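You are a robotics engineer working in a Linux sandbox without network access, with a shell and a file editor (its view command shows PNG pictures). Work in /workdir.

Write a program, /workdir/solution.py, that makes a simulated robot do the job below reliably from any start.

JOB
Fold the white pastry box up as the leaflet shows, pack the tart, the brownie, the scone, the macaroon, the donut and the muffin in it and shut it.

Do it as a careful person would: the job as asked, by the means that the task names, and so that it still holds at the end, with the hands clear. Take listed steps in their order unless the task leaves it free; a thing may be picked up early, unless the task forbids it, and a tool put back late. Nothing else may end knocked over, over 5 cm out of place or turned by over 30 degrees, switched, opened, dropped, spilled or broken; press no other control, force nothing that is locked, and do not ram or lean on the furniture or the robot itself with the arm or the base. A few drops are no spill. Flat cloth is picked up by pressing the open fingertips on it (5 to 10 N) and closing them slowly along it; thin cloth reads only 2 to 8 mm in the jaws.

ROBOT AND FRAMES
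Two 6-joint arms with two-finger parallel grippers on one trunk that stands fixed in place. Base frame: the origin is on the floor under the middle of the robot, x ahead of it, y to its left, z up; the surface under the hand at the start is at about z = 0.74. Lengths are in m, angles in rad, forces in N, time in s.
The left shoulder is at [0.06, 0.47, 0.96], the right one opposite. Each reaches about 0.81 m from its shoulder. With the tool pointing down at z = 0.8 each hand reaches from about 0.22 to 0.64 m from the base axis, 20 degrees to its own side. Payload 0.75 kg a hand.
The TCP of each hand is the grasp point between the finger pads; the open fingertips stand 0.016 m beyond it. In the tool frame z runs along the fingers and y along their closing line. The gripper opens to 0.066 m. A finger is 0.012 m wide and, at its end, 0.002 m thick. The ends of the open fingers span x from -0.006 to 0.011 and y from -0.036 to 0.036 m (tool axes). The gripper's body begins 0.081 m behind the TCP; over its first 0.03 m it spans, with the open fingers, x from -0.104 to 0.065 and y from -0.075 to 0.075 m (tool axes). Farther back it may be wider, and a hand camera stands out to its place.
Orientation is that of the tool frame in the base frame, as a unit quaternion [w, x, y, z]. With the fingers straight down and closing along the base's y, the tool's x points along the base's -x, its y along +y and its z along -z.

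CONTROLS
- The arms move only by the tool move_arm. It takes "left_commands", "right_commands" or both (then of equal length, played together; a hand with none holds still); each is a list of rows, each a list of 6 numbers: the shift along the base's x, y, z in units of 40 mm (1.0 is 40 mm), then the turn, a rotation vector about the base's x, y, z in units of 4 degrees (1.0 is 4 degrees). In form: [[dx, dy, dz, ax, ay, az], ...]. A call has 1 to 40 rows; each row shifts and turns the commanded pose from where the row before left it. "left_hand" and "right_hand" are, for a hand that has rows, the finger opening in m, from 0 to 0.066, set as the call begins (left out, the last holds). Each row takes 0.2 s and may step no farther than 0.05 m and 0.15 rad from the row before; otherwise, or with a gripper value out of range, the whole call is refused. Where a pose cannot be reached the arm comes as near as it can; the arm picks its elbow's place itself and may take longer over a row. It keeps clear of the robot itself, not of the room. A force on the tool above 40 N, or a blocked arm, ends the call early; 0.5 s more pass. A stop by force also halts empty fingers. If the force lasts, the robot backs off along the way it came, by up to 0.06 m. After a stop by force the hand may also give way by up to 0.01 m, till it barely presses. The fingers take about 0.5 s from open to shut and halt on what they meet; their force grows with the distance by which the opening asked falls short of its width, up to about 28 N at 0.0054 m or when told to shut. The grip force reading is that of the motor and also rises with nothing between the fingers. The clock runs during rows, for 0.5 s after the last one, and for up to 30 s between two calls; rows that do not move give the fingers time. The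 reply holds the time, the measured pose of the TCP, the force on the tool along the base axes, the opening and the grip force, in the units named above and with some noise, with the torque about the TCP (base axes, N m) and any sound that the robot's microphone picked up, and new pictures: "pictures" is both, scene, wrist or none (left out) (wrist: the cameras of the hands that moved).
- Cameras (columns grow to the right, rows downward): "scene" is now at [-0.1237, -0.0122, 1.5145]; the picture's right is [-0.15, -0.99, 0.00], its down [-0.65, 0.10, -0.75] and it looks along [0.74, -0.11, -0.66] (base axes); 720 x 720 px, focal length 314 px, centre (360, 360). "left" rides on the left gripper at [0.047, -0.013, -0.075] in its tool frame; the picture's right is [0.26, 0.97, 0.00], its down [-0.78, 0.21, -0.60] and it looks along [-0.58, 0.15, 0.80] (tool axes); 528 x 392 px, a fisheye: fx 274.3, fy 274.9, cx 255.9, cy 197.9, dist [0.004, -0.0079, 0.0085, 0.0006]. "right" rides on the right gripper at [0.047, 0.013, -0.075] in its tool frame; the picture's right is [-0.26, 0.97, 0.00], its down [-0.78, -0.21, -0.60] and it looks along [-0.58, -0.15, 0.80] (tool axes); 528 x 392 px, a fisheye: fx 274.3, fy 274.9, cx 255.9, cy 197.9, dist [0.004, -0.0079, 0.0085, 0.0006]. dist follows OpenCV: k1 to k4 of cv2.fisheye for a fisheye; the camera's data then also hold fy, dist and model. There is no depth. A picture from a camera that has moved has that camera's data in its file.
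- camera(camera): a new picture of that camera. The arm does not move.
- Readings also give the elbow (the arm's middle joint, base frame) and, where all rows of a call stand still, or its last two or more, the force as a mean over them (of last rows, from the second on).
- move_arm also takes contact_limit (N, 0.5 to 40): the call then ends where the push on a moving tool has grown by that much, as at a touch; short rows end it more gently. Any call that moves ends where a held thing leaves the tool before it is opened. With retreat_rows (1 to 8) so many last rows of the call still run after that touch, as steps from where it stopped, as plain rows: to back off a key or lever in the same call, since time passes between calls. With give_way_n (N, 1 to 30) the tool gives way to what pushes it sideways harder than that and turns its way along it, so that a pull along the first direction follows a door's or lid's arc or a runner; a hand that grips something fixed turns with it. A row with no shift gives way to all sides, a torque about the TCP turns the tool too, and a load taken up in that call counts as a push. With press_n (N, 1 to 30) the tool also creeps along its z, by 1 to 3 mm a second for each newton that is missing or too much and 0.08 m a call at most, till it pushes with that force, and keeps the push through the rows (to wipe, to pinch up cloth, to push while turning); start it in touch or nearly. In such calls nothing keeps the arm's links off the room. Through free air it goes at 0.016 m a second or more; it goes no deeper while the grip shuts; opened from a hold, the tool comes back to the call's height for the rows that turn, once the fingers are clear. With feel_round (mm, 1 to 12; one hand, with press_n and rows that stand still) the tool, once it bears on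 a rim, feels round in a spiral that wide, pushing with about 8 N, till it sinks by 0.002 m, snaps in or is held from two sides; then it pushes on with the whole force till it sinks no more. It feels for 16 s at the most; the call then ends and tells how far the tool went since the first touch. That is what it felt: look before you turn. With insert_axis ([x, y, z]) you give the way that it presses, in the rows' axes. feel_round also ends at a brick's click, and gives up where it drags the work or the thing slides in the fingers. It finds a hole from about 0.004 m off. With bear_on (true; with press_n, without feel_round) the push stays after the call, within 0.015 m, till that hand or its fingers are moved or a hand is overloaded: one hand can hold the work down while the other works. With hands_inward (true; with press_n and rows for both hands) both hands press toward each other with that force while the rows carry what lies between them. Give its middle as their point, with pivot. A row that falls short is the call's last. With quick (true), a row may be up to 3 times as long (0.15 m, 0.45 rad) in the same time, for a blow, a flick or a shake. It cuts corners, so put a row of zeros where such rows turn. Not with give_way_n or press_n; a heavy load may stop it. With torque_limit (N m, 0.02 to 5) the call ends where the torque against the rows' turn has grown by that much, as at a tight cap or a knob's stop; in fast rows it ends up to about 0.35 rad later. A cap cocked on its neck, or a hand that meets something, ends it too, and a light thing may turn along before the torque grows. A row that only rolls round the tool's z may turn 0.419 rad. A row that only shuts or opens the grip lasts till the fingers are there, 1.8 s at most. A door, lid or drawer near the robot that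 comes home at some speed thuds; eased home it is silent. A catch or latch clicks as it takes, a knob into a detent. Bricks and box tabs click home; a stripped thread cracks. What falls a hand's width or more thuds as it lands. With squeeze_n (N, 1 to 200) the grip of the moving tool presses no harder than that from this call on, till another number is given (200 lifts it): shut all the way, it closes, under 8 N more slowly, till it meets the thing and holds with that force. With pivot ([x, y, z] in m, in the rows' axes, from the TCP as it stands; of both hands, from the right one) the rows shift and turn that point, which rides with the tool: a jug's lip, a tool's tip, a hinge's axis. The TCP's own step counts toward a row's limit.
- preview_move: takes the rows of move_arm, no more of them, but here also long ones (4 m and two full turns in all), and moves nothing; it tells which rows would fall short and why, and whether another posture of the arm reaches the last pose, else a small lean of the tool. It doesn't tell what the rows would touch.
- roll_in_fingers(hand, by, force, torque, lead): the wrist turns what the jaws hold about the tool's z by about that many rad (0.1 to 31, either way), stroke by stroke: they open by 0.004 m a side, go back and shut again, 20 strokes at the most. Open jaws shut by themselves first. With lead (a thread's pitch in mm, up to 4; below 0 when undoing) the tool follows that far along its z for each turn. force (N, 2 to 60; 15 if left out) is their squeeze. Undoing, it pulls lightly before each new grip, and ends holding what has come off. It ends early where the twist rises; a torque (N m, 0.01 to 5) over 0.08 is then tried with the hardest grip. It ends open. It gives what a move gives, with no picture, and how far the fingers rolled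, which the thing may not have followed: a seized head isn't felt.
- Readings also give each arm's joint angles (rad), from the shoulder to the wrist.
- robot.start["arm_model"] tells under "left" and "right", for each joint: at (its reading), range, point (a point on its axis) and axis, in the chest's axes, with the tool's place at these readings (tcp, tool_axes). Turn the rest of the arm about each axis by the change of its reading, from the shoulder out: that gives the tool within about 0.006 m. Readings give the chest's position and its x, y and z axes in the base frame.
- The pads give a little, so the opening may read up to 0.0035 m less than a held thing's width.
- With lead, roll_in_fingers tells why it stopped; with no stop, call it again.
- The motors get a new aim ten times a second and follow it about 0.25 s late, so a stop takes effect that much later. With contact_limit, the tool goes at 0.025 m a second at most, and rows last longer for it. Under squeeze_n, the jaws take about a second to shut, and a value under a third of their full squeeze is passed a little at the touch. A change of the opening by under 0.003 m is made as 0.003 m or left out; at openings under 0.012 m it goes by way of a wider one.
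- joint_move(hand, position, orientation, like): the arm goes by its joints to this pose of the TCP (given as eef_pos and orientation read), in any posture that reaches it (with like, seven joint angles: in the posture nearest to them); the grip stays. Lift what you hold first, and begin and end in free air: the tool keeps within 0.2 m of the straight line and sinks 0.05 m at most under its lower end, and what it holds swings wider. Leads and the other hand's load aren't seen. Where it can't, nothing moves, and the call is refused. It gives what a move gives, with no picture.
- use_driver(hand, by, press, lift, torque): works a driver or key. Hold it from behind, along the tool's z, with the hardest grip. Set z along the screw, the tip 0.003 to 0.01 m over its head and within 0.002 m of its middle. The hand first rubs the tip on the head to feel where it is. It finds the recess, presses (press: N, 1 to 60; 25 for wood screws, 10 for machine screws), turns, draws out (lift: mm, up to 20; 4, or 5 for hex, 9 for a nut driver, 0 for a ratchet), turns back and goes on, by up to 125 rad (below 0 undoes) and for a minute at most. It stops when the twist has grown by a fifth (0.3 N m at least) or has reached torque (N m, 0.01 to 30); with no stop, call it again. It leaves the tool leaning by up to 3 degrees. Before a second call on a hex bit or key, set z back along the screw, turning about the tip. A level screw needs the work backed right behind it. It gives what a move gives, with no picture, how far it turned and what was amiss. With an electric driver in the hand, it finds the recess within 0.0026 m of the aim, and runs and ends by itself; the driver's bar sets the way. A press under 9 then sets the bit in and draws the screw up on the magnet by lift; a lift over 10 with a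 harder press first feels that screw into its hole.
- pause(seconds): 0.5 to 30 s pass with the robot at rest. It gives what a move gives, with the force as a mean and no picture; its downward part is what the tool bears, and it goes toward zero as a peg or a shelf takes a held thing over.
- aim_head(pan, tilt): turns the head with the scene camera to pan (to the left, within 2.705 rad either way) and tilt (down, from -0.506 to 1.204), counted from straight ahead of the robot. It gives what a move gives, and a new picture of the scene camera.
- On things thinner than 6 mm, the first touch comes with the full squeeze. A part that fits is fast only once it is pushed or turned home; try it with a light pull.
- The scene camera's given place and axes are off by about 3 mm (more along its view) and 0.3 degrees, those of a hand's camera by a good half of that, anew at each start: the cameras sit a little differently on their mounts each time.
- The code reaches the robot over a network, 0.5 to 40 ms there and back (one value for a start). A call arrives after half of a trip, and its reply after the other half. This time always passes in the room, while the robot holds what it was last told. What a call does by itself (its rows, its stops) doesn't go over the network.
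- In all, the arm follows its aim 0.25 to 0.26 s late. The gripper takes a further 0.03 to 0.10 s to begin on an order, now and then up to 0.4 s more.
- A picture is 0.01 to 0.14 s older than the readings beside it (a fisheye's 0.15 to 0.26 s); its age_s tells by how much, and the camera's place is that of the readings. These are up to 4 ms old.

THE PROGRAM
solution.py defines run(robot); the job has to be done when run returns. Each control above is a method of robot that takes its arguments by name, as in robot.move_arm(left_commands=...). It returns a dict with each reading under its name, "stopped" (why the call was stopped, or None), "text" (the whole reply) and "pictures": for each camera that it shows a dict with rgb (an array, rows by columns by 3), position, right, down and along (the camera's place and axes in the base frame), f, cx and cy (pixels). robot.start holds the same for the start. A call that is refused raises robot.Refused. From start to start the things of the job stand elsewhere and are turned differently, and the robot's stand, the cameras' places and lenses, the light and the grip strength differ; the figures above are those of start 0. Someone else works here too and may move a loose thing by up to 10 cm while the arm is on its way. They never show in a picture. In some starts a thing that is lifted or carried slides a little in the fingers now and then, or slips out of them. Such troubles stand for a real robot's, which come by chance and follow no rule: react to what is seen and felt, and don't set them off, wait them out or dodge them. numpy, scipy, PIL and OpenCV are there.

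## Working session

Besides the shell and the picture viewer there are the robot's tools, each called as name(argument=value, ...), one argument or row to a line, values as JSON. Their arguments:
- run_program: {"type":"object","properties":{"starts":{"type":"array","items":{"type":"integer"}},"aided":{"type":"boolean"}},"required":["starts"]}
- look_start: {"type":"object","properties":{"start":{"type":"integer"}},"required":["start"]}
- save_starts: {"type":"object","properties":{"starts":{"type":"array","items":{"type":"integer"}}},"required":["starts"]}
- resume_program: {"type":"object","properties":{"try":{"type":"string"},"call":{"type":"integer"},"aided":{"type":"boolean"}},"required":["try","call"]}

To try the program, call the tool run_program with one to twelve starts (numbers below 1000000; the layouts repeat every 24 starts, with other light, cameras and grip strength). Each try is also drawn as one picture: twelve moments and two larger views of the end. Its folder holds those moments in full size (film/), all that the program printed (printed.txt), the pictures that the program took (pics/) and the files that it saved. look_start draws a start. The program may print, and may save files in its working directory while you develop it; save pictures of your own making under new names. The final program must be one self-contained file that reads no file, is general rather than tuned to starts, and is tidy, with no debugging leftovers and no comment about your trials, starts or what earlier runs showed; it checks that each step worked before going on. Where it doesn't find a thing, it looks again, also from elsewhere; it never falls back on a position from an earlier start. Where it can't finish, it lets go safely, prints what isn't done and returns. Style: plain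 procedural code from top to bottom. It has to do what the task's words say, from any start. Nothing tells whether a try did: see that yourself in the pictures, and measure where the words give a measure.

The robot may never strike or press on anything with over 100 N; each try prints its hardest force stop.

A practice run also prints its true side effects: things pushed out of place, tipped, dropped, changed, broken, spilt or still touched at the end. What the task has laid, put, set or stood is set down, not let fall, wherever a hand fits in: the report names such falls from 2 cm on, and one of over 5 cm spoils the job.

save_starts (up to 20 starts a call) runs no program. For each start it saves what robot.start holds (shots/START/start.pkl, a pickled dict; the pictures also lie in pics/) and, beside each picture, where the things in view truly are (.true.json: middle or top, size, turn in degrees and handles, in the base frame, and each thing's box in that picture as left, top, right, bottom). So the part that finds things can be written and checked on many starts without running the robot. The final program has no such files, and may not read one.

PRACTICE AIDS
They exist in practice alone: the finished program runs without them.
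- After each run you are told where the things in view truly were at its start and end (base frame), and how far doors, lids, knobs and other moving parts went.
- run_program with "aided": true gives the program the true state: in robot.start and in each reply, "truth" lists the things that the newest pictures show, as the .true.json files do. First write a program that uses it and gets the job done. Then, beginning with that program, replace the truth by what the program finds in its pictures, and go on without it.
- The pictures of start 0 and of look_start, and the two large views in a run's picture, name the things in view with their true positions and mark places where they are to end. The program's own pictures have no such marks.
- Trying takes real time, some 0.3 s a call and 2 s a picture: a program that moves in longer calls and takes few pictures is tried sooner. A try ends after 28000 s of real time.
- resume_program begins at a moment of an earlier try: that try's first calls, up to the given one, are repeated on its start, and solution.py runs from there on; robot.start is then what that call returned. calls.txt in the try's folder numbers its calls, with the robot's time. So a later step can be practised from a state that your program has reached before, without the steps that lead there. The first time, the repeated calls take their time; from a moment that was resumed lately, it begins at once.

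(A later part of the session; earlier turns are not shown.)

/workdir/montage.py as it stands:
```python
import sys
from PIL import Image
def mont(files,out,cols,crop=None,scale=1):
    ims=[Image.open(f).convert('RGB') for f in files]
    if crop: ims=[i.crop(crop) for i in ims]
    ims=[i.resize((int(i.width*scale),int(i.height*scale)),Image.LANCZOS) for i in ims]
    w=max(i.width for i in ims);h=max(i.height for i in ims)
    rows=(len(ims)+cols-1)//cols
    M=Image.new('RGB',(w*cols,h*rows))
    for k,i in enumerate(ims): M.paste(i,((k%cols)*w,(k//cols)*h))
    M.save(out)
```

View /workdir/pics/m1.png

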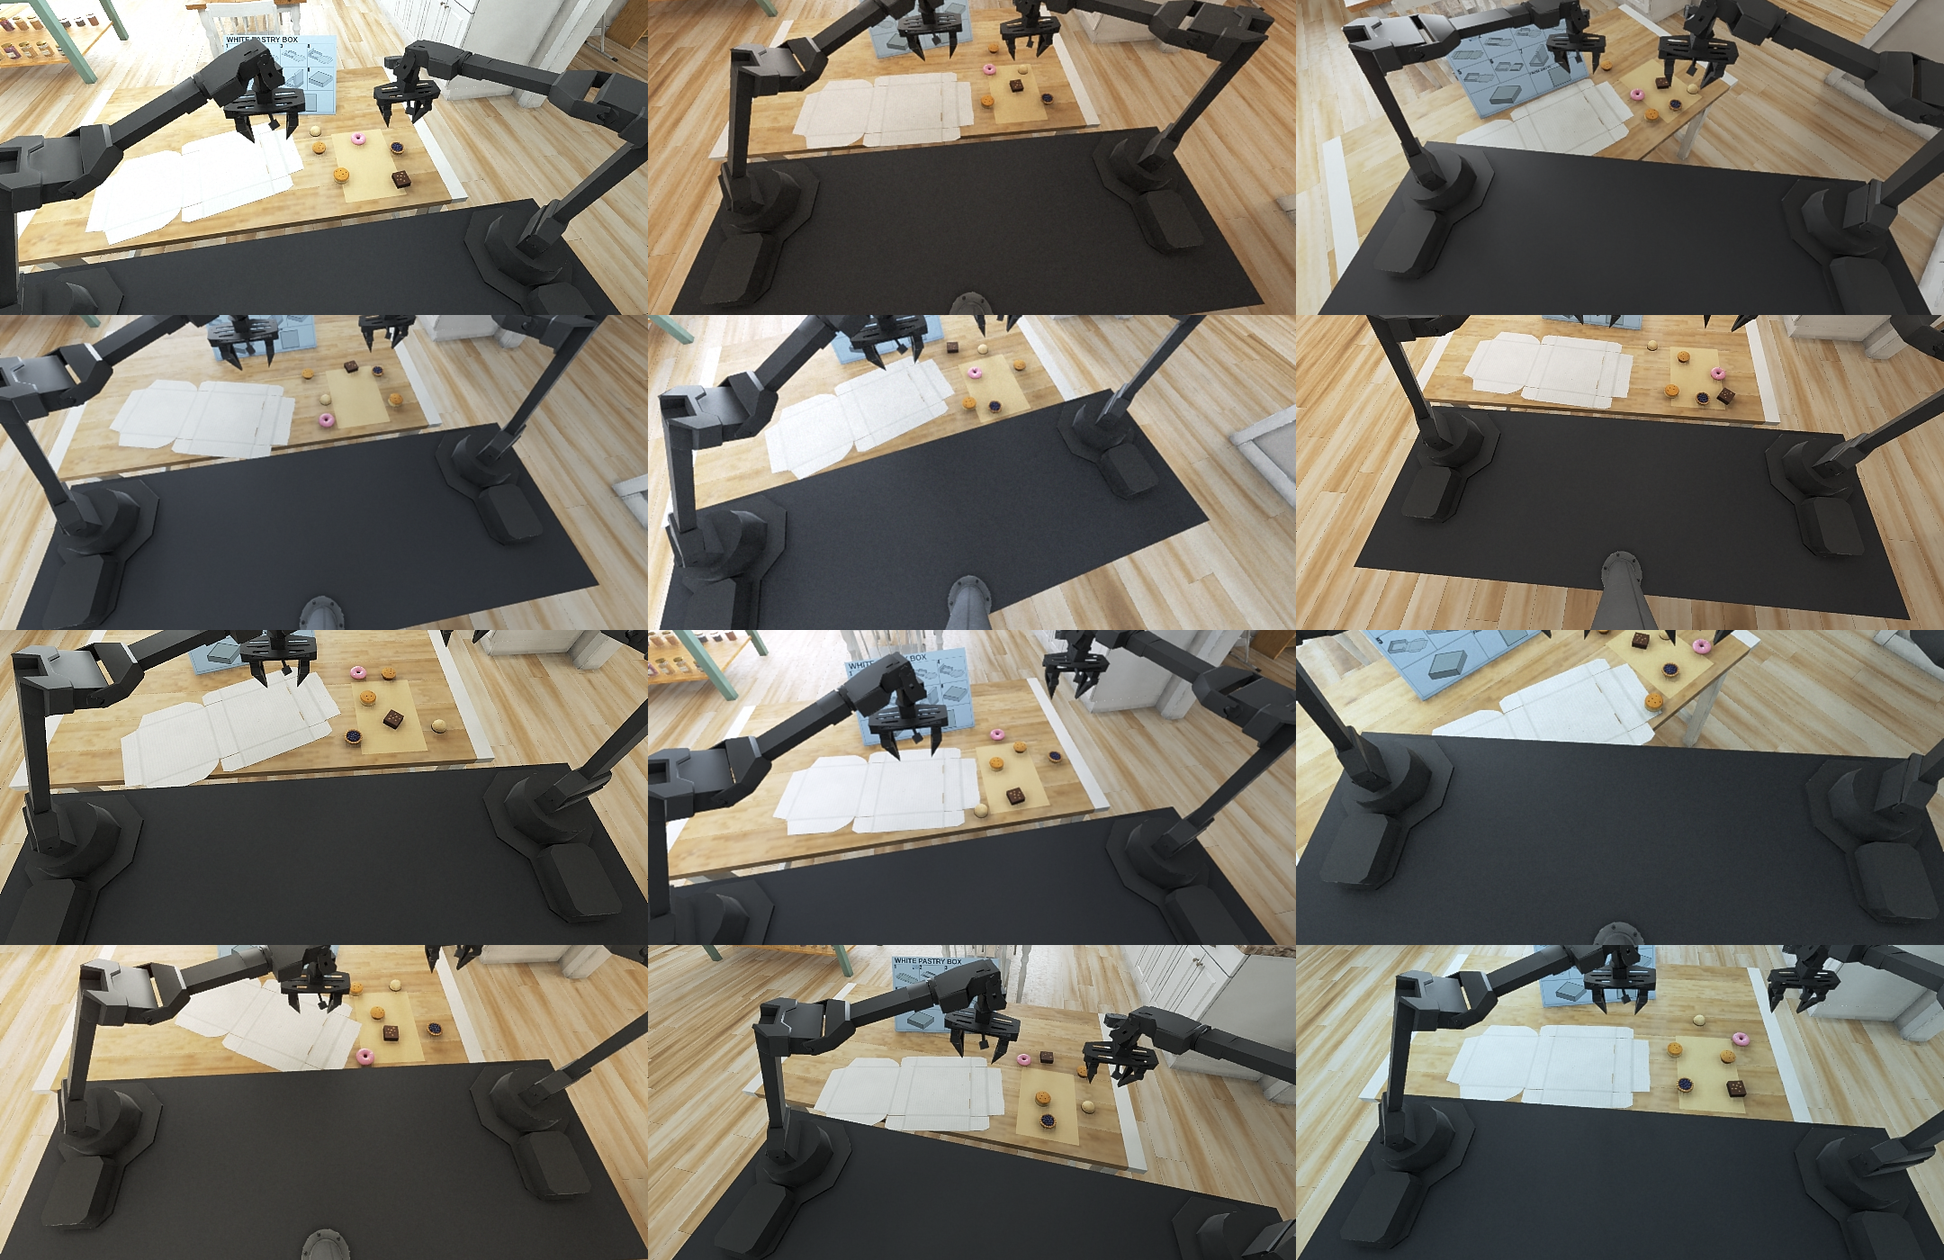

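View /workdir/pics/m2.png

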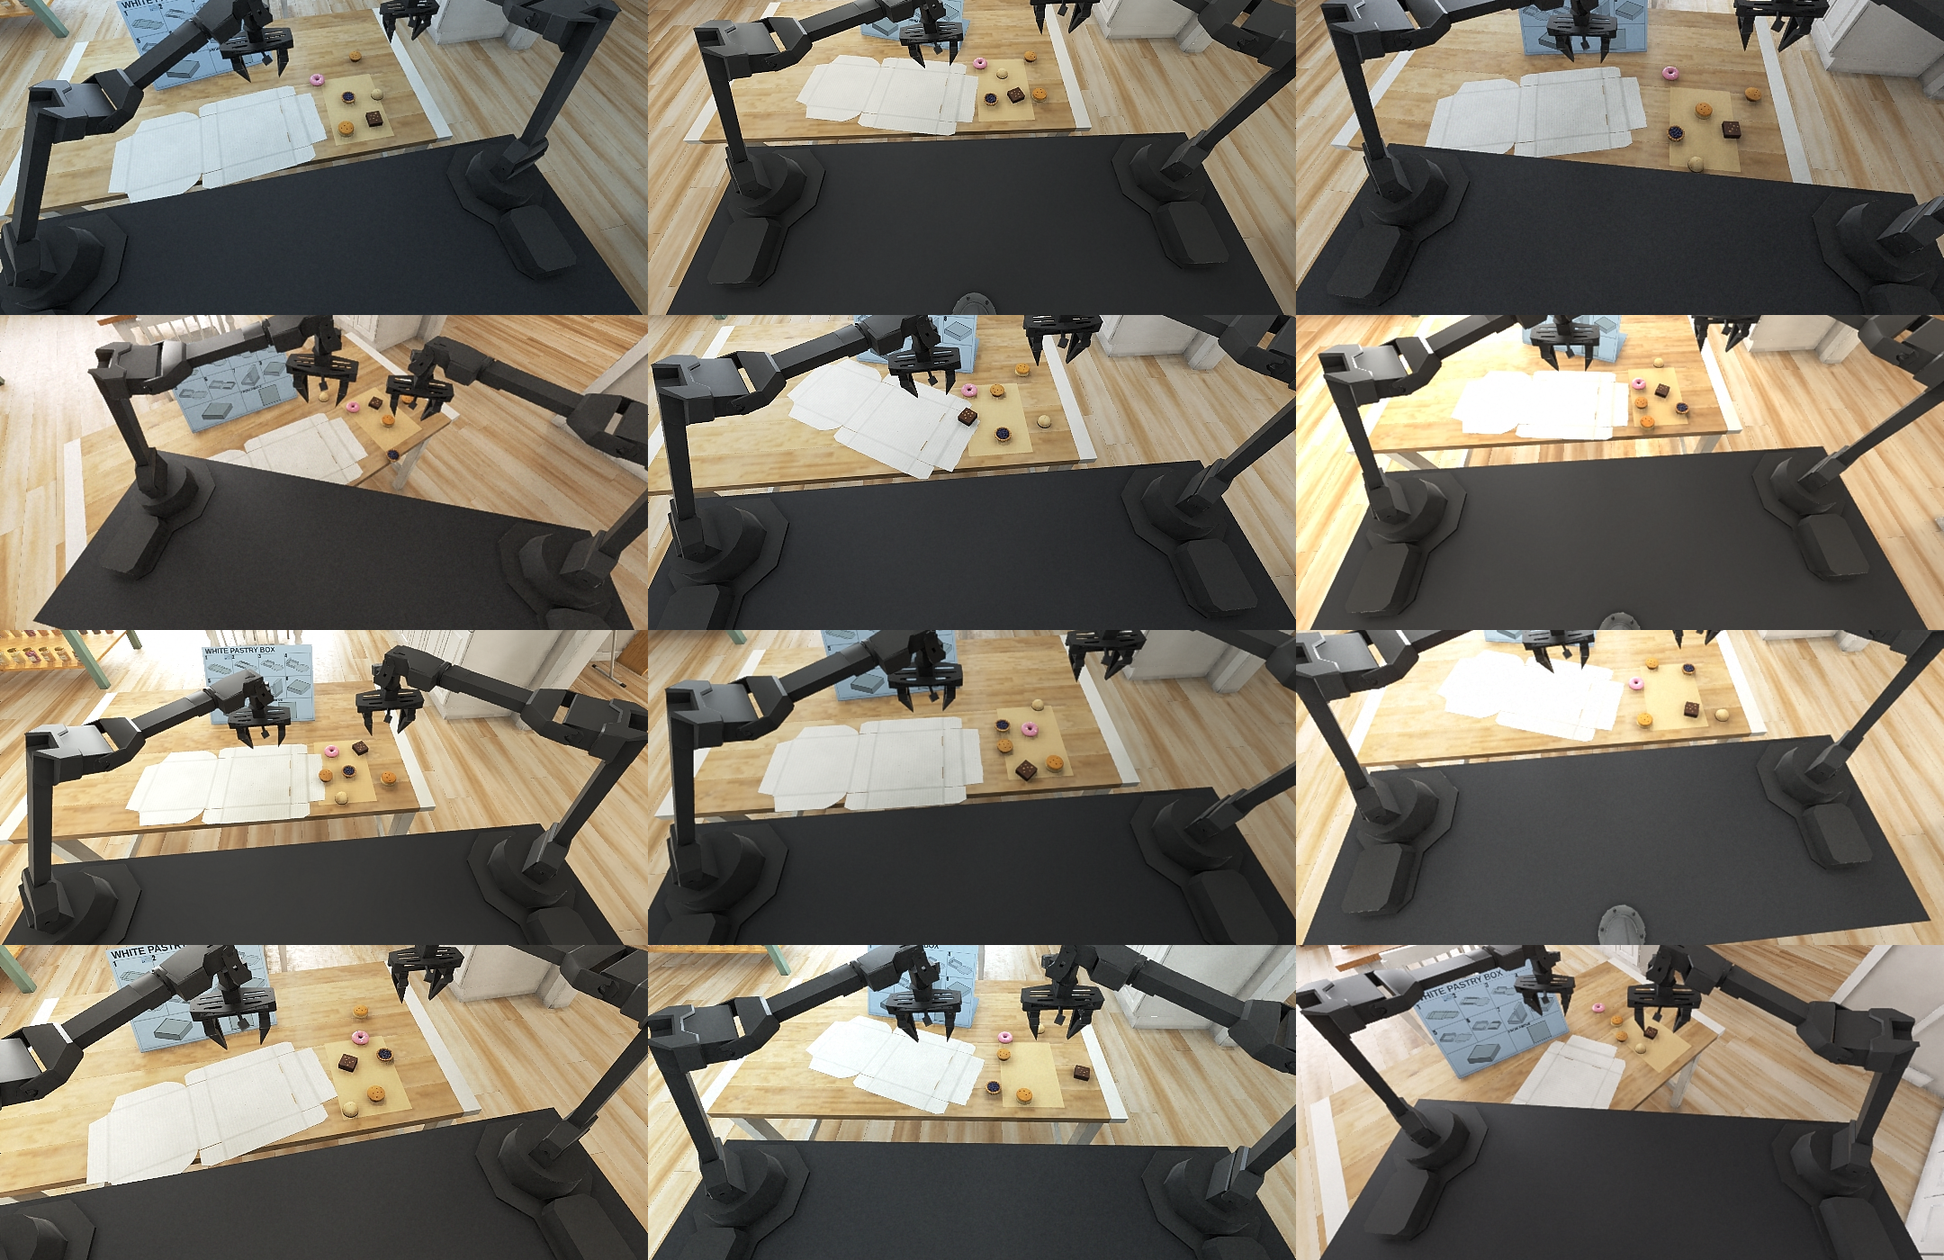

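```bash
cd /workdir; cat > solution.py <<'E'
import numpy as np, json, time, os
from scipy.spatial.transform import Rotation as Rot
def rot(q): return Rot.from_quat([q[1],q[2],q[3],q[0]])
S={}
def go(robot,hand,p,R,pictures='none'):
    p0,R0=S[hand]
    dp=np.array(p)-p0; dr=(R*R0.inv()).as_rotvec()
    n=int(max(np.ceil(np.linalg.norm(dp)/0.03),np.ceil(np.linalg.norm(dr)/0.1),1))
    rows=[list(dp/n/0.04)+list(np.degrees(dr)/n/4)]*n+[[0]*6]*2
    r=robot.move_arm(**{hand+'_commands':rows},pictures=pictures)
    S[hand]=(np.array(p),R)
    print(r['text'])
    return r
def run(robot):
    s=robot.start
    print(os.getcwd(), os.listdir('.'))
    print([x for x in dir(robot)])
    for h in ('left','right'): S[h]=(np.array(s[h+'_eef_pos']),rot(s[h+'_orientation']))
    print(json.dumps(s['truth']))
    down=Rot.from_quat([0,1,0,0])
    r=go(robot,'left',[0.35,0.2,1.05],down,'both')
    print(r.keys())
    print(json.dumps(r['truth']))
    r=go(robot,'left',[0.45,0.3,1.05],Rot.from_euler('y',20,degrees=True)*down,'both')
    print(json.dumps(r['truth']))
    r=go(robot,'left',[0.55,0.2,0.95],Rot.from_euler('y',-25,degrees=True)*down,'both')
    print(json.dumps(r['truth']))
    r=go(robot,'left',[0.62,0.15,0.93],Rot.from_euler('y',-25,degrees=True)*down,'both')
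    r=go(robot,'left',[0.62,0.05,0.93],Rot.from_euler('y',-25,degrees=True)*down,'both')
    r=go(robot,'left',[0.3,0.45,1.05],down,'both')
E
```

```text
(no output)
```

run_program(
  starts=[1],
  aided=true,
)

```text
start 1: the program ran to its end; ended at 14 s after 6 calls; force stops 0; side effects: none; picture: runs/003_start1/film.png
truly, at the start (base frame, m): white pastry box middle [0.389, 0.153, 0.741], turned -1.0 degrees; tart middle [0.364, -0.335, 0.751], turned 4.0 degrees; white pastry box inside top [0.389, 0.155, 0.742], turned -1.0 degrees; brownie middle [0.437, -0.236, 0.751], turned -175.0 degrees; scone middle [0.372, -0.115, 0.753], turned 76.0 degrees; macaroon middle [0.519, -0.281, 0.754], turned -94.0 degrees; donut middle [0.53, -0.145, 0.75], turned 88.0 degrees; muffin middle [0.644, -0.179, 0.755], turned -60.0 degrees; white pastry box front wall middle [0.386, 0.023, 0.741], turned to -0.0 degrees (shut 90.0, open 0.0); white pastry box wall top middle [0.386, -0.006, 0.741], turned to -0.0 degrees (shut 90.0, open 0.0); white pastry box inner wall middle [0.385, -0.034, 0.741], turned to -0.0 degrees (shut 90.0, open 0.0); white pastry box left front ear middle [0.26, 0.024, 0.741], turned to -0.0 degrees (shut 90.0, open 0.0); white pastry box left side middle [0.262, 0.156, 0.741], turned to 0.0 degrees (shut 90.0, open 0.0); white pastry box right front ear middle [0.513, 0.02, 0.741], turned to -0.0 degrees (shut 90.0, open 0.0); white pastry box right side middle [0.516, 0.151, 0.741], turned to 0.0 degrees (shut 90.0, open 0.0); white pastry box back wall middle [0.391, 0.284, 0.741], turned to -0.0 degrees (shut 90.0, open 0.0)
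truly, at the end (base frame, m): white pastry box middle [0.389, 0.153, 0.741], turned -1.0 degrees; tart middle [0.364, -0.335, 0.751], turned 4.0 degrees; white pastry box inside top [0.389, 0.155, 0.742], turned -1.0 degrees; brownie middle [0.437, -0.236, 0.751], turned -175.0 degrees; scone middle [0.372, -0.115, 0.753], turned 76.0 degrees; macaroon middle [0.519, -0.281, 0.754], turned -94.0 degrees; donut middle [0.53, -0.145, 0.75], turned 88.0 degrees; muffin middle [0.644, -0.179, 0.755], turned -60.0 degrees; white pastry box inner wall middle [0.385, -0.034, 0.741], turned to -0.0 degrees (shut 90.0, open 0.0); white pastry box wall top middle [0.386, -0.006, 0.741], turned to -0.0 degrees (shut 90.0, open 0.0); white pastry box lid flap middle [0.395, 0.534, 0.741], turned to 0.0 degrees (shut 90.0, open 0.0); white pastry box left lid wing middle [0.275, 0.417, 0.741], turned to 0.0 degrees (shut 90.0, open 0.0); white pastry box front wall middle [0.386, 0.023, 0.741], turned to -0.0 degrees (shut 90.0, open 0.0); white pastry box lid middle [0.393, 0.411, 0.741], turned to 0.0 degrees (shut 90.0, open 0.0); white pastry box left front ear middle [0.26, 0.024, 0.741], turned to -0.0 degrees (shut 90.0, open 0.0); white pastry box right front ear middle [0.513, 0.02, 0.741], turned to -0.0 degrees (shut 90.0, open 0.0)
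truly, parts that move: white pastry box front wall turns from 90 (shut) to 0 (open) degrees: -0 at the start, -0 to -0 on the way, -0 at the end; white pastry box wall top turns from 90 (shut) to 0 (open) degrees: -0 at the start, -0 to -0 on the way, -0 at the end; white pastry box inner wall turns from 90 (shut) to 0 (open) degrees: -0 at the start, -0 to -0 on the way, -0 at the end; white pastry box left front ear turns from 90 (shut) to 0 (open) degrees: -0 at the start, -0 to -0 on the way, -0 at the end; white pastry box left side turns from 90 (shut) to 0 (open) degrees: 0 at the start, 0 to 0 on the way, 0 at the end; white pastry box right front ear turns from 90 (shut) to 0 (open) degrees: -0 at the start, -0 to -0 on the way, -0 at the end; white pastry box right side turns from 90 (shut) to 0 (open) degrees: 0 at the start, 0 to 0 on the way, 0 at the end; white pastry box back wall turns from 90 (shut) to 0 (open) degrees: -0 at the start, -0 to -0 on the way, -0 at the end

left_joint angles: [0.588, 0.883, 0.0, 0.658, -0.241, 1.237, 0.625]
left_elbow: [0.2839, 0.32, 1.1039]
right_eef_pos: [0.3628, -0.2076, 0.9918]
right_orientation: [-0.004, -0.001, 1.0, -0.003]
right_ft_force: [0.7, 0.6, 0.9]
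right_mean force: [1.38, 1.15, 1.52]
right_torque: [-0.06, 0.09, 0.02]
right_grip_width: 0.0659
right_finger_force: 0.1
right_joint angles: [0.714, 0.164, 0.0, 1.592, 0.0, 1.396, 0.712]
right_elbow: [0.141, -0.3998, 1.246]
left joints allow a turn about the tool's z of: [3.665, -2.443]
chest position: [-0.0001, 0.0001, 0.9599]
chest axes: [[1.0, 0.0, 0.0], [0.0, 1.0, 0.0], [0.0, 0.0, 1.0]]
head pan, tilt: [-0.101, 0.955]
time_s: 9.2
left_eef_pos: [0.6172, 0.1213, 0.931]
left_orientation: [0.216, 0.002, 0.976, -0.007]
left_ft_force: [-4.9, 5.1, -0.5]
left_torque: [-0.14, -0.14, -0.04]
left_grip_width: 0.0659
left_finger_force: 0.0
left_joint angles: [0.63, 1.093, 0.0, 0.251, -0.241, 1.435, 0.616]
left_elbow: [0.297, 0.2971, 1.0452]
left hand out of reach, approached as far as the arm can: row 2 (row 2: the arm is stretched; short by 0.02 m and 0.0 rad)
right_eef_pos: [0.3628, -0.2076, 0.9917]
right_orientation: [-0.004, -0.001, 1.0, -0.003]
right_ft_force: [1.8, 1.5, 0.7]
right_torque: [-0.04, 0.09, -0.02]
right_grip_width: 0.0659
right_finger_force: 0.0
right_joint angles: [0.714, 0.164, 0.0, 1.592, 0.0, 1.396, 0.712]
right_elbow: [0.141, -0.3998, 1.246]
left joints allow a turn about the tool's z of: [3.665, -2.443]
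chest position: [-0.0001, 0.0001, 0.9599]
chest axes: [[1.0, 0.0, 0.0], [0.0, 1.0, 0.0], [0.0, 0.0, 1.0]]
head pan, tilt: [-0.101, 0.955]
time_s: 13.9
left_eef_pos: [0.2995, 0.5203, 1.056]
left_orientation: [-0.002, -0.001, 1.0, -0.013]
left_ft_force: [9.5, 0.7, 3.8]
left_mean force: [8.26, 1.37, 3.23]
left_torque: [0.11, -0.22, 0.05]
left_grip_width: 0.0659
left_finger_force: 0.1
left_joint angles: [-0.227, -0.372, 0.0, 1.96, 0.024, 1.562, -0.227]
left_elbow: [0.008, 0.4582, 1.2612]
right_eef_pos: [0.3627, -0.2076, 0.9916]
right_orientation: [-0.004, -0.001, 1.0, -0.003]
right_ft_force: [0.5, 0.4, 0.6]
right_mean force: [0.67, 0.46, 0.68]
right_torque: [-0.04, 0.05, -0.02]
right_grip_width: 0.0659
right_finger_force: 0.1
right_joint angles: [0.714, 0.162, 0.0, 1.592, 0.0, 1.396, 0.712]
right_elbow: [0.141, -0.3998, 1.246]
left joints allow a turn about the tool's z of: [2.793, -3.142]
chest position: [-0.0001, 0.0001, 0.9599]
chest axes: [[1.0, 0.0, 0.0], [0.0, 1.0, 0.0], [0.0, 0.0, 1.0]]
head pan, tilt: [-0.101, 0.955]
```

```bash
cd /workdir; ls -R runs/003_start1 | head -60; cat runs/003_start1/calls.txt; head -c 5000 runs/003_start1/printed.txt
```

```text
runs/003_start1:
calls.txt
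film
film.png
pics
printed.txt
solution.py

runs/003_start1/film:
00_0s.png
01_2s.png
02_2s.png
03_4s.png
04_7s.png
05_7s.png
06_8s.png
07_8s.png
08_9s.png
09_14s.png
10_14s.png
11_14s.png

runs/003_start1/pics:
000_left.json
000_left.png
000_right.json
000_right.png
000_scene.json
000_scene.png
001_left.json
001_left.png
001_scene.json
001_scene.png
002_left.json
002_left.png
002_scene.json
002_scene.png
003_left.json
003_left.png
003_scene.json
003_scene.png
004_left.json
004_left.png
004_scene.json
004_scene.png
005_left.json
005_left.png
005_scene.json
005_scene.png
006_left.json
006_left.png
006_scene.json
006_scene.png
1 2.2 s move_arm
2 4.1 s move_arm
3 6.7 s move_arm
4 8.2 s move_arm
5 9.2 s move_arm
6 13.9 s move_arm
/workdir/runs/003_start1 ['.link', 'solution.py', 'printed.txt', 'pics']
['Refused', '__class__', '__delattr__', '__dict__', '__dir__', '__doc__', '__eq__', '__firstlineno__', '__format__', '__ge__', '__getattr__', '__getattribute__', '__getstate__', '__gt__', '__hash__', '__init__', '__init_subclass__', '__le__', '__lt__', '__module__', '__ne__', '__new__', '__reduce__', '__reduce_ex__', '__repr__', '__setattr__', '__sizeof__', '__static_attributes__', '__str__', '__subclasshook__', '__weakref__', '_answer', '_n', 'start']
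[{"name": "white pastry box", "centre": [0.389, 0.153, 0.741], "size": [0.202, 0.209, 0.002], "yaw": -1.0, "tilt": 0, "foot_top_z": [0.74, 0.742]}, {"name": "tart", "centre": [0.364, -0.335, 0.751], "size": [0.05, 0.049, 0.021], "yaw": 4.0, "tilt": 0, "foot_top_z": [0.74, 0.761]}, {"name": "white pastry box inside", "top": [0.389, 0.155, 0.742], "size": [0.176, 0.176], "yaw": -1.0}, {"name": "brownie", "centre": [0.437, -0.236, 0.751], "size": [0.046, 0.044, 0.022], "yaw": -175.0, "tilt": 0, "foot_top_z": [0.74, 0.761]}, {"name": "scone", "centre": [0.372, -0.115, 0.753], "size": [0.049, 0.048, 0.027], "yaw": 76.0, "tilt": 0, "foot_top_z": [0.74, 0.767]}, {"name": "macaroon", "centre": [0.519, -0.281, 0.754], "size": [0.042, 0.041, 0.028], "yaw": -94.0, "tilt": 0, "foot_top_z": [0.74, 0.768]}, {"name": "donut", "centre": [0.53, -0.145, 0.75], "size": [0.054, 0.051, 0.02], "yaw": 88.0, "tilt": 0, "foot_top_z": [0.74, 0.76]}, {"name": "muffin", "centre": [0.644, -0.179, 0.755], "size": [0.048, 0.046, 0.03], "yaw": -60.0, "tilt": 0, "foot_top_z": [0.74, 0.77]}, {"name": "white pastry box front wall", "centre": [0.386, 0.023, 0.741], "moves": "turns", "axis": [-1.0, 0.02, 0.0], "pivot": [0.387, 0.049, 0.741], "now": -0.0, "shut_open": [90.0, 0.0]}, {"name": "white pastry box wall top", "centre": [0.386, -0.006, 0.741], "moves": "turns", "axis": [-1.0, 0.02, 0.0], "pivot": [0.386, -0.003, 0.741], "now": -0.0, "shut_open": [90.0, 0.0]}, {"name": "white pastry box inner wall", "centre": [0.385, -0.034, 0.741], "handles": [[0.385, -0.051, 0.741]], "moves": "turns", "axis": [-1.0, 0.02, 0.0], "pivot": [0.386, -0.008, 0.741], "now": -0.0, "shut_open": [90.0, 0.0]}, {"name": "white pastry box left front ear", "centre": [0.26, 0.024, 0.741], "handles": [[0.27, 0.001, 0.741]], "moves":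 "turns", "axis": [-1.0, 0.02, 0.0], "pivot": [0.259, 0.053, 0.741], "now": -0.0, "shut_open": [90.0, 0.0]}, {"name": "white pastry box left side", "centre": [0.262, 0.156, 0.741], "moves": "turns", "axis": [0.02, 1.0, 0.0], "pivot": [0.288, 0.155, 0.741], "now": 0.0, "shut_open": [90.0, 0.0]}, {"name": "white pastry box right front ear", "centre": [0.513, 0.02, 0.741], "handles": [[0.508, -0.003, 0.741]], "moves": "turns", "axis": [-1.0, 0.02, 0.0], "pivot": [0.514, 0.049, 0.741], "now": -0.0, "shut_open": [90.0, 0.0]}, {"name": "white pastry box right side", "centre": [0.516, 0.151, 0.741], "moves": "turns", "axis": [-0.02, -1.0, 0.0], "pivot": [0.49, 0.152, 0.741], "now": 0.0, "shut_open": [90.0, 0.0]}, {"name": "white pastry box back wall", "centre": [0.391, 0.284, 0.741], "moves": "turns", "axis": [1.0, -0.02, 0.0], "pivot": [0.39, 0.258, 0.741], "now": -0.0, "shut_open": [90.0, 0.0]}]
time_s: 2.2
left_eef_pos: [0.3515, 0.1974, 1.0483]
left_orientation: [-0.006, -0.002, 1.0, 0.005]
left_ft_force: [9.4, -9.4, 4.6]
left_mean force: [8.72, -8.54, 4.56]
left_torque: [0.16, 0.12, 0.02]
left_grip_width: 0.0659
left_finger_force: 0.1
left_joint angles: [0.75, 0.145, 0.0, 1.426, 0.002, 1.587, 0.756]
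left_elbow: [0.1351, 0.3998, 1.2481]
right_eef_pos: [0.3631, -0.2073, 0.9923]
right_orientation: [-0.004, -0.001, 1.0, -0.003]
right_ft_force: [2.7, 1.2, 2.6]
right_mean force: [2.25, 2.09, 2.03]
right_torque: [-0.12, 0.19, -0.03]
right_grip_width: 0.0659
right_finger_force: 0.0
right_joint angles: [0.714, 0.164, 0.0, 1.59, 0.0, 1.398, 0.712]
right_elbow: [0.141, -0.3998, 1.246]
left joints allow a turn about the tool's z of: [3.665, -2.269]
chest position: [-0.0001, 0.0001, 0.9599]
chest axes: [[1.0, 0.0, 0.0], [0.0, 1.0, 0.0], [0.0, 0.0, 1.0]]
head pan, tilt: [-0.101, 0.955]
dict_keys(['stopped', 'text', 'time_s', 'left_eef_pos', 'left_orientation', 'left_ft_force', 'left_mean force', 'left_torque', 'left_grip_width', 'left_finger_force', 'left_joint angles', 'left_elbow', 'right_eef_pos', 'right_orientation', 'right_ft_force', 'right_mean force', 'right_torque', 'right_grip_width', 'right_finger_force', 'right_joint angles', 'right_elbow', "left joints allow a turn about the tool's z of", 'chest position', 'chest axes', 'head pan, tilt', 'truth', 'pictures'])
[{"name": "white pastry box", "centre": [0.389, 0.153, 0.741], "size": [0.202, 0.209, 0.002], "yaw": -1.0, "tilt": 0, "foot_top_z": [0.74, 0.742]}, {"name": "tart", "centre": [0.364, -0.335, 0.751], "size": [0.05, 0.049, 0.021], "yaw": 4.0, "tilt": 0, "foot_top_z": [0.74, 0.761]}, {"name": "white pastry box inside", "top": [0.389, 0.155, 0.742], "size": [0.176, 0.176], 
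```

```bash
cd /workdir; python3 -c "
from montage import *
mont([f'runs/003_start1/pics/00{i}_left.png' for i in range(1,7)],'pics/m1.png',3,None,1.2)
"
```

```text
(no output)
```

View /workdir/pics/m1.png

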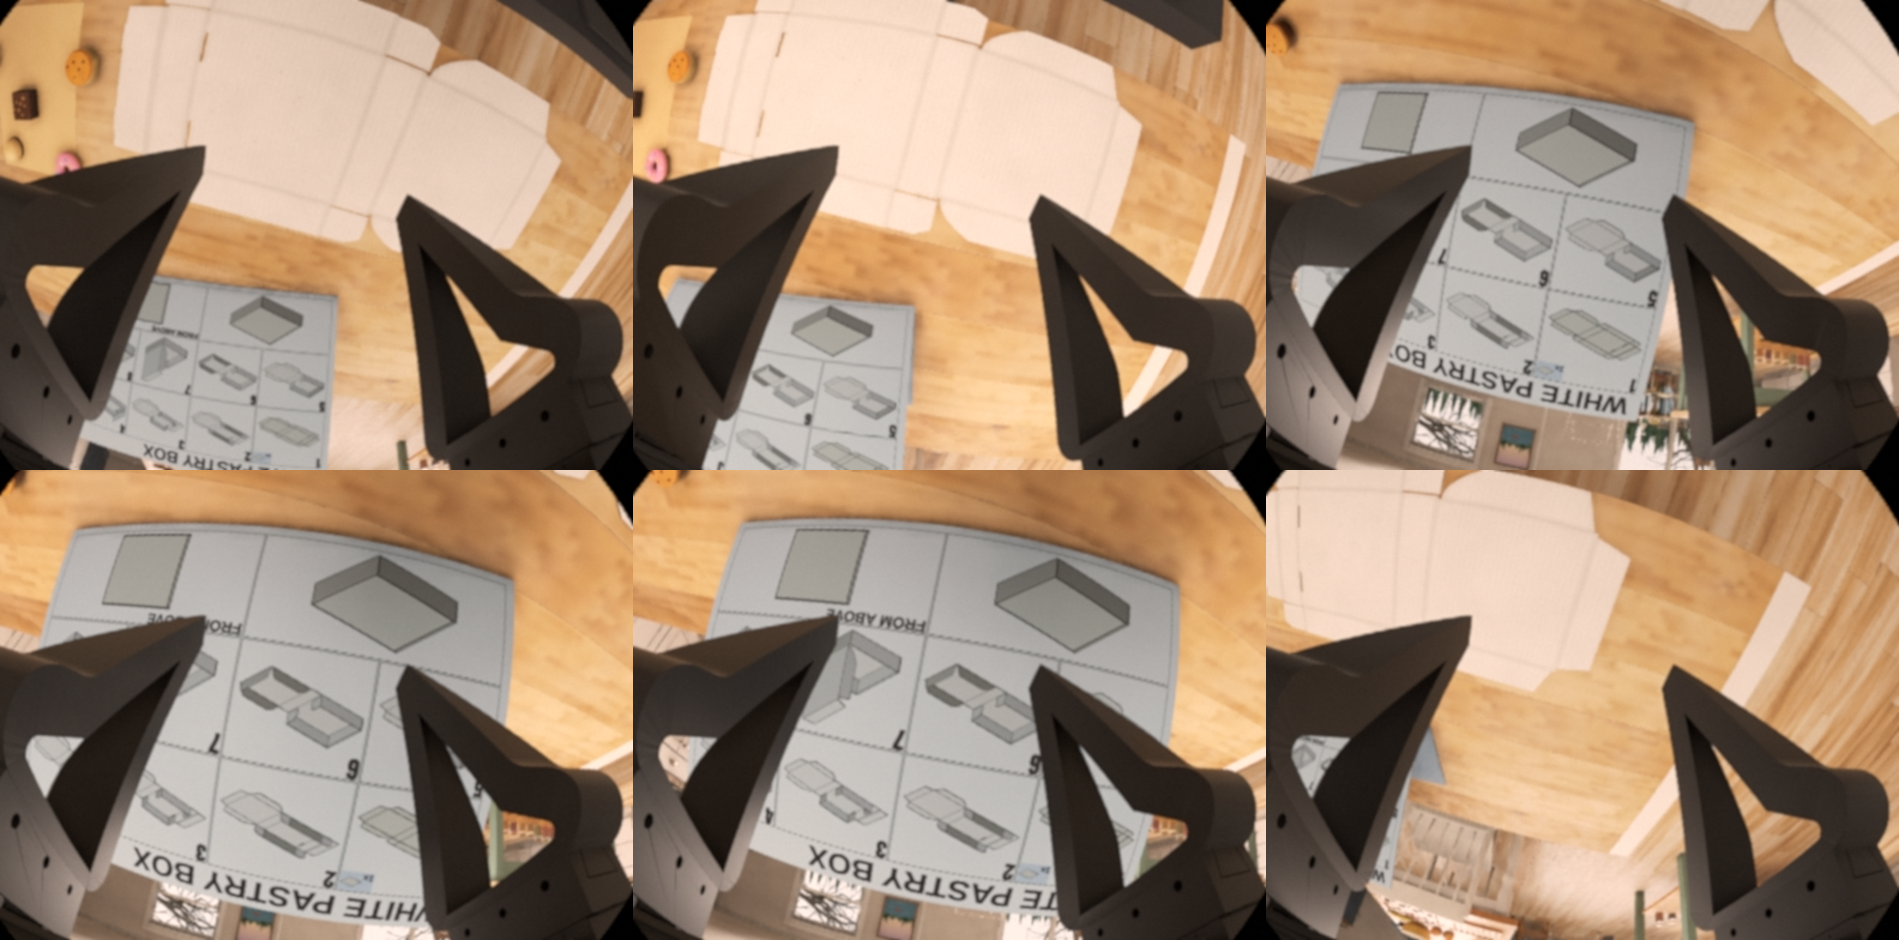

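View /workdir/runs/003_start1/film.png

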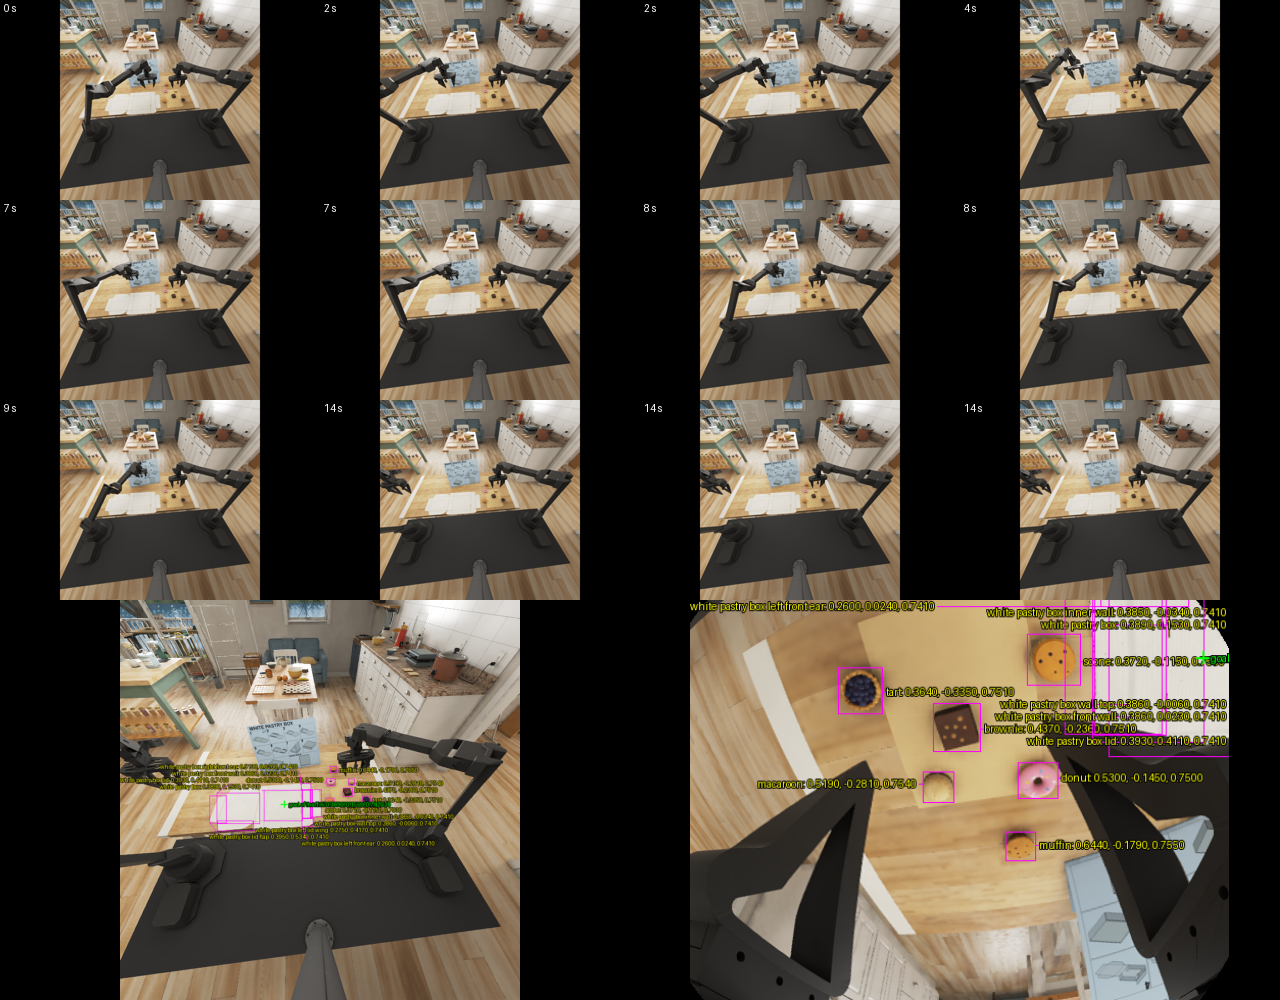

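```bash
cd /workdir; grep -o '"name": "leaflet"[^}]*}' shots/*/pics/*.json; grep -E "left_eef_pos" runs/003_start1/printed.txt; python3 - <<'E'
import json
T={}
for l in open('runs/003_start1/printed.txt'):
    if l.startswith('[{'):
        for t in json.loads(l): T[t['name']]=t
for t in T.values():
    if 'box' in t['name']: print(t)
E
```

```text
shots/23/pics/000_left.true.json:"name": "leaflet", "centre": [0.498, 0.472, 0.873], "size": [0.42, 0.193, 0.265], "yaw": -54.0, "tilt": 0, "foot_top_z": [0.74, 1.005], "box": [248, 71, 566, 399]}
shots/23/pics/000_right.true.json:"name": "leaflet", "centre": [0.498, 0.472, 0.873], "size": [0.42, 0.193, 0.265], "yaw": -54.0, "tilt": 0, "foot_top_z": [0.74, 1.005], "box": [446, 14, 570, 241]}
shots/23/pics/000_scene.true.json:"name": "leaflet", "centre": [0.498, 0.472, 0.873], "size": [0.42, 0.193, 0.265], "yaw": -54.0, "tilt": 0, "foot_top_z": [0.74, 1.005], "box": [130, 266, 304, 399]}
left_eef_pos: [0.3515, 0.1974, 1.0483]
dict_keys(['stopped', 'text', 'time_s', 'left_eef_pos', 'left_orientation', 'left_ft_force', 'left_mean force', 'left_torque', 'left_grip_width', 'left_finger_force', 'left_joint angles', 'left_elbow', 'right_eef_pos', 'right_orientation', 'right_ft_force', 'right_mean force', 'right_torque', 'right_grip_width', 'right_finger_force', 'right_joint angles', 'right_elbow', "left joints allow a turn about the tool's z of", 'chest position', 'chest axes', 'head pan, tilt', 'truth', 'pictures'])
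left_eef_pos: [0.4484, 0.3002, 1.0573]
left_eef_pos: [0.5493, 0.2009, 0.96]
left_eef_pos: [0.6175, 0.1525, 0.9311]
left_eef_pos: [0.6172, 0.1213, 0.931]
left_eef_pos: [0.2995, 0.5203, 1.056]
{'name': 'white pastry box', 'centre': [0.389, 0.153, 0.741], 'size': [0.202, 0.209, 0.002], 'yaw': -1.0, 'tilt': 0, 'foot_top_z': [0.74, 0.742]}
{'name': 'white pastry box inside', 'top': [0.389, 0.155, 0.742], 'size': [0.176, 0.176], 'yaw': -1.0}
{'name': 'white pastry box front wall', 'centre': [0.386, 0.023, 0.741], 'moves': 'turns', 'axis': [-1.0, 0.02, 0.0], 'pivot': [0.387, 0.049, 0.741], 'now': -0.0, 'shut_open': [90.0, 0.0]}
{'name': 'white pastry box wall top', 'centre': [0.386, -0.006, 0.741], 'moves': 'turns', 'axis': [-1.0, 0.02, 0.0], 'pivot': [0.386, -0.003, 0.741], 'now': -0.0, 'shut_open': [90.0, 0.0]}
{'name': 'white pastry box inner wall', 'centre': [0.385, -0.034, 0.741], 'handles': [[0.385, -0.051, 0.741]], 'moves': 'turns', 'axis': [-1.0, 0.02, 0.0], 'pivot': [0.386, -0.008, 0.741], 'now': -0.0, 'shut_open': [90.0, 0.0]}
{'name': 'white pastry box left front ear', 'centre': [0.26, 0.024, 0.741], 'handles': [[0.27, 0.001, 0.741]], 'moves': 'turns', 'axis': [-1.0, 0.02, 0.0], 'pivot': [0.259, 0.053, 0.741], 'now': -0.0, 'shut_open': [90.0, 0.0]}
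{'name': 'white pastry box left side', 'centre': [0.262, 0.156, 0.741], 'moves': 'turns', 'axis': [0.02, 1.0, 0.0], 'pivot': [0.288, 0.155, 0.741], 'now': 0.0, 'shut_open': [90.0, 0.0]}
{'name': 'white pastry box right front ear', 'centre': [0.513, 0.02, 0.741], 'handles': [[0.508, -0.003, 0.741]], 'moves': 'turns', 'axis': [-1.0, 0.02, 0.0], 'pivot': [0.514, 0.049, 0.741], 'now': -0.0, 'shut_open': [90.0, 0.0]}
{'name': 'white pastry box right side', 'centre': [0.516, 0.151, 0.741], 'moves': 'turns', 'axis': [-0.02, -1.0, 0.0], 'pivot': [0.49, 0.152, 0.741], 'now': 0.0, 'shut_open': [90.0, 0.0]}
{'name': 'white pastry box back wall', 'centre': [0.391, 0.284, 0.741], 'moves': 'turns', 'axis': [1.0, -0.02, 0.0], 'pivot': [0.39, 0.258, 0.741], 'now': -0.0, 'shut_open': [90.0, 0.0]}
{'name': 'white pastry box left back ear', 'centre': [0.264, 0.285, 0.741], 'handles': [[0.275, 0.307, 0.741]], 'moves': 'turns', 'axis': [1.0, -0.02, 0.0], 'pivot': [0.263, 0.258, 0.741], 'now': 0.0, 'shut_open': [90.0, 0.0]}
{'name': 'white pastry box right back ear', 'centre': [0.518, 0.281, 0.741], 'handles': [[0.514, 0.302, 0.741]], 'moves': 'turns', 'axis': [1.0, -0.02, 0.0], 'pivot': [0.518, 0.253, 0.741], 'now': 0.0, 'shut_open': [90.0, 0.0]}
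{'name': 'white pastry box lid', 'centre': [0.393, 0.411, 0.741], 'moves': 'turns', 'axis': [1.0, -0.02, 0.0], 'pivot': [0.391, 0.31, 0.741], 'now': 0.0, 'shut_open': [90.0, 0.0]}
{'name': 'white pastry box right lid wing', 'centre': [0.512, 0.413, 0.741], 'handles': [[0.528, 0.425, 0.741]], 'moves': 'turns', 'axis': [-0.02, -1.0, 0.0], 'pivot': [0.491, 0.41, 0.741], 'now': 0.0, 'shut_open': [90.0, 0.0]}
```

```bash
cd /workdir; cat > solution.py <<'E'
import numpy as np, json, time, os
from scipy.spatial.transform import Rotation as Rot
def rot(q): return Rot.from_quat([q[1],q[2],q[3],q[0]])
S={}
def go(robot,hand,p,R,pictures='none'):
    p0,R0=S[hand]
    dp=np.array(p)-p0; dr=(R*R0.inv()).as_rotvec()
    n=int(max(np.ceil(np.linalg.norm(dp)/0.03),np.ceil(np.linalg.norm(dr)/0.1),1))
    rows=[list(dp/n/0.04)+list(np.degrees(dr)/n/4)]*n+[[0]*6]*3
    r=robot.move_arm(**{hand+'_commands':rows},pictures=pictures)
    S[hand]=(np.array(p),R)
    print(np.round(p,4),np.round(np.array(r[hand+'_eef_pos'])-p,4),np.round(np.degrees((rot(r[hand+'_orientation'])*R.inv()).as_rotvec()),2),r['stopped'],[l for l in r['text'].split('\n') if 'reach' in l])
    return r
def run(robot):
    s=robot.start
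    for h in ('left','right'): S[h]=(np.array(s[h+'_eef_pos']),rot(s[h+'_orientation']))
    down=Rot.from_quat([0,1,0,0])
    n=np.array([-0.809,-0.588,0]); w=np.array([0.588,-0.809,0]); c=np.array([0.498,0.472,0.873])
    up=np.array([0,0,0.88])-n*0.47; nn=n*0.88+np.array([0,0,0.47])
    R=Rot.from_euler('z',36-12,degrees=True)*Rot.from_euler('y',-20,degrees=True)*down
    for v in (0.075,0.0):
      for u in ((0.15,0.05,-0.05,-0.15) if v else (-0.15,-0.05,0.05,0.15)):
        t=c+u*w+v*up
        cam=t+nn*0.175
        p=cam-R.apply([0.047,-0.013,-0.075])
        go(robot,'left',p,R,'wrist')
    go(robot,'left',[0.3,0.25,1.0],down,'wrist')
E
```

```text
(no output)
```

run_program(
  starts=[23],
  aided=true,
)

```text
start 23: the program ran to its end; ended at 19 s after 9 calls; force stops 0; side effects: none; picture: runs/004_start23/film.png
truly, at the start (base frame, m): white pastry box middle [0.297, 0.2, 0.741], turned 73.0 degrees; tart middle [0.651, -0.207, 0.751], turned 154.0 degrees; white pastry box inside top [0.296, 0.201, 0.742], turned 73.0 degrees; brownie middle [0.547, -0.079, 0.751], turned 153.0 degrees; scone middle [0.601, 0.059, 0.753], turned 48.0 degrees; macaroon middle [0.468, -0.039, 0.754], turned 149.0 degrees; donut middle [0.679, 0.144, 0.75], turned 94.0 degrees; muffin middle [0.517, 0.035, 0.755], turned 171.0 degrees; white pastry box front wall middle [0.423, 0.163, 0.741], turned to -0.0 degrees (shut 90.0, open 0.0); white pastry box right front ear middle [0.46, 0.285, 0.741], turned to -0.0 degrees (shut 90.0, open 0.0); white pastry box wall top middle [0.45, 0.155, 0.741], turned to -0.0 degrees (shut 90.0, open 0.0); white pastry box right side middle [0.334, 0.322, 0.741], turned to 0.0 degrees (shut 90.0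, open 0.0); white pastry box inner wall middle [0.477, 0.147, 0.741], turned to -0.0 degrees (shut 90.0, open 0.0); leaflet middle [0.498, 0.472, 0.873], turned -54.0 degrees; white pastry box left front ear middle [0.387, 0.042, 0.741], turned to -0.0 degrees (shut 90.0, open 0.0); white pastry box left side middle [0.261, 0.079, 0.741], turned to 0.0 degrees (shut 90.0, open 0.0)
truly, at the end (base frame, m): white pastry box middle [0.297, 0.2, 0.741], turned 73.0 degrees; tart middle [0.651, -0.207, 0.751], turned 154.0 degrees; white pastry box inside top [0.296, 0.201, 0.742], turned 73.0 degrees; brownie middle [0.547, -0.079, 0.751], turned 153.0 degrees; scone middle [0.601, 0.059, 0.753], turned 48.0 degrees; macaroon middle [0.468, -0.039, 0.754], turned 149.0 degrees; donut middle [0.679, 0.144, 0.75], turned 94.0 degrees; muffin middle [0.517, 0.035, 0.755], turned 171.0 degrees; white pastry box right side middle [0.334, 0.322, 0.741], turned to 0.0 degrees (shut 90.0, open 0.0); white pastry box back wall middle [0.172, 0.238, 0.741], turned to -0.0 degrees (shut 90.0, open 0.0); white pastry box right back ear middle [0.209, 0.359, 0.741], turned to 0.0 degrees (shut 90.0, open 0.0); white pastry box front wall middle [0.423, 0.163, 0.741], turned to -0.0 degrees (shut 90.0, open 0.0); white pastry box right front ear middle [0.46, 0.285, 0.741], turned to -0.0 degrees (shut 90.0, open 0.0); white pastry box left side middle [0.261, 0.079, 0.741], turned to 0.0 degrees (shut 90.0, open 0.0); white pastry box wall top middle [0.45, 0.155, 0.741], turned to -0.0 degrees (shut 90.0, open 0.0); white pastry box inner wall middle [0.477, 0.147, 0.741], turned to -0.0 degrees (shut 90.0, open 0.0)
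truly, parts that move: white pastry box front wall turns from 90 (shut) to 0 (open) degrees: -0 at the start, -0 to -0 on the way, -0 at the end; white pastry box right front ear turns from 90 (shut) to 0 (open) degrees: -0 at the start, -0 to -0 on the way, -0 at the end; white pastry box wall top turns from 90 (shut) to 0 (open) degrees: -0 at the start, -0 to -0 on the way, -0 at the end; white pastry box right side turns from 90 (shut) to 0 (open) degrees: 0 at the start, 0 to 0 on the way, 0 at the end; white pastry box inner wall turns from 90 (shut) to 0 (open) degrees: -0 at the start, -0 to -0 on the way, -0 at the end; white pastry box left front ear turns from 90 (shut) to 0 (open) degrees: -0 at the start, -0 to -0 on the way, -0 at the end; white pastry box left side turns from 90 (shut) to 0 (open) degrees: 0 at the start, 0 to 0 on the way, 0 at the end; white pastry box right back ear turns from 90 (shut) to 0 (open) degrees: 0 at the start, 0 to 0 on the way, 0 at the end
[0.5486 0.3211 0.9668] [-0.0052 -0.0003  0.0001] [ 0.35  0.3  -0.37] None []
[0.4898 0.402  0.9668] [-0.0009 -0.0009 -0.0081] [ 0.58  1.18 -0.06] None []
[0.431  0.4829 0.9668] [-0.0002 -0.0015 -0.0034] [ 0.08  0.84 -0.17] None []
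[0.3722 0.5638 0.9668] [ 0.0008 -0.0021 -0.0001] [-0.36  0.63 -0.14] None []
[0.3437 0.5431 0.9008] [-0.0012 -0.0014  0.0042] [-0.37  0.01 -0.02] None []
[0.4025 0.4622 0.9008] [-0.0048  0.0004  0.004 ] [-0.14 -0.4  -0.13] None []
[0.4613 0.3813 0.9008] [-0.0047  0.0011  0.0031] [ 0.08 -0.35 -0.09] None []
[0.5201 0.3004 0.9008] [-0.0033  0.003   0.001 ] [ 0.45 -0.27 -0.25] None []
[0.3  0.25 1.  ] [ 0.0019 -0.0018 -0.0023] [0.46 0.11 0.23] None []
```

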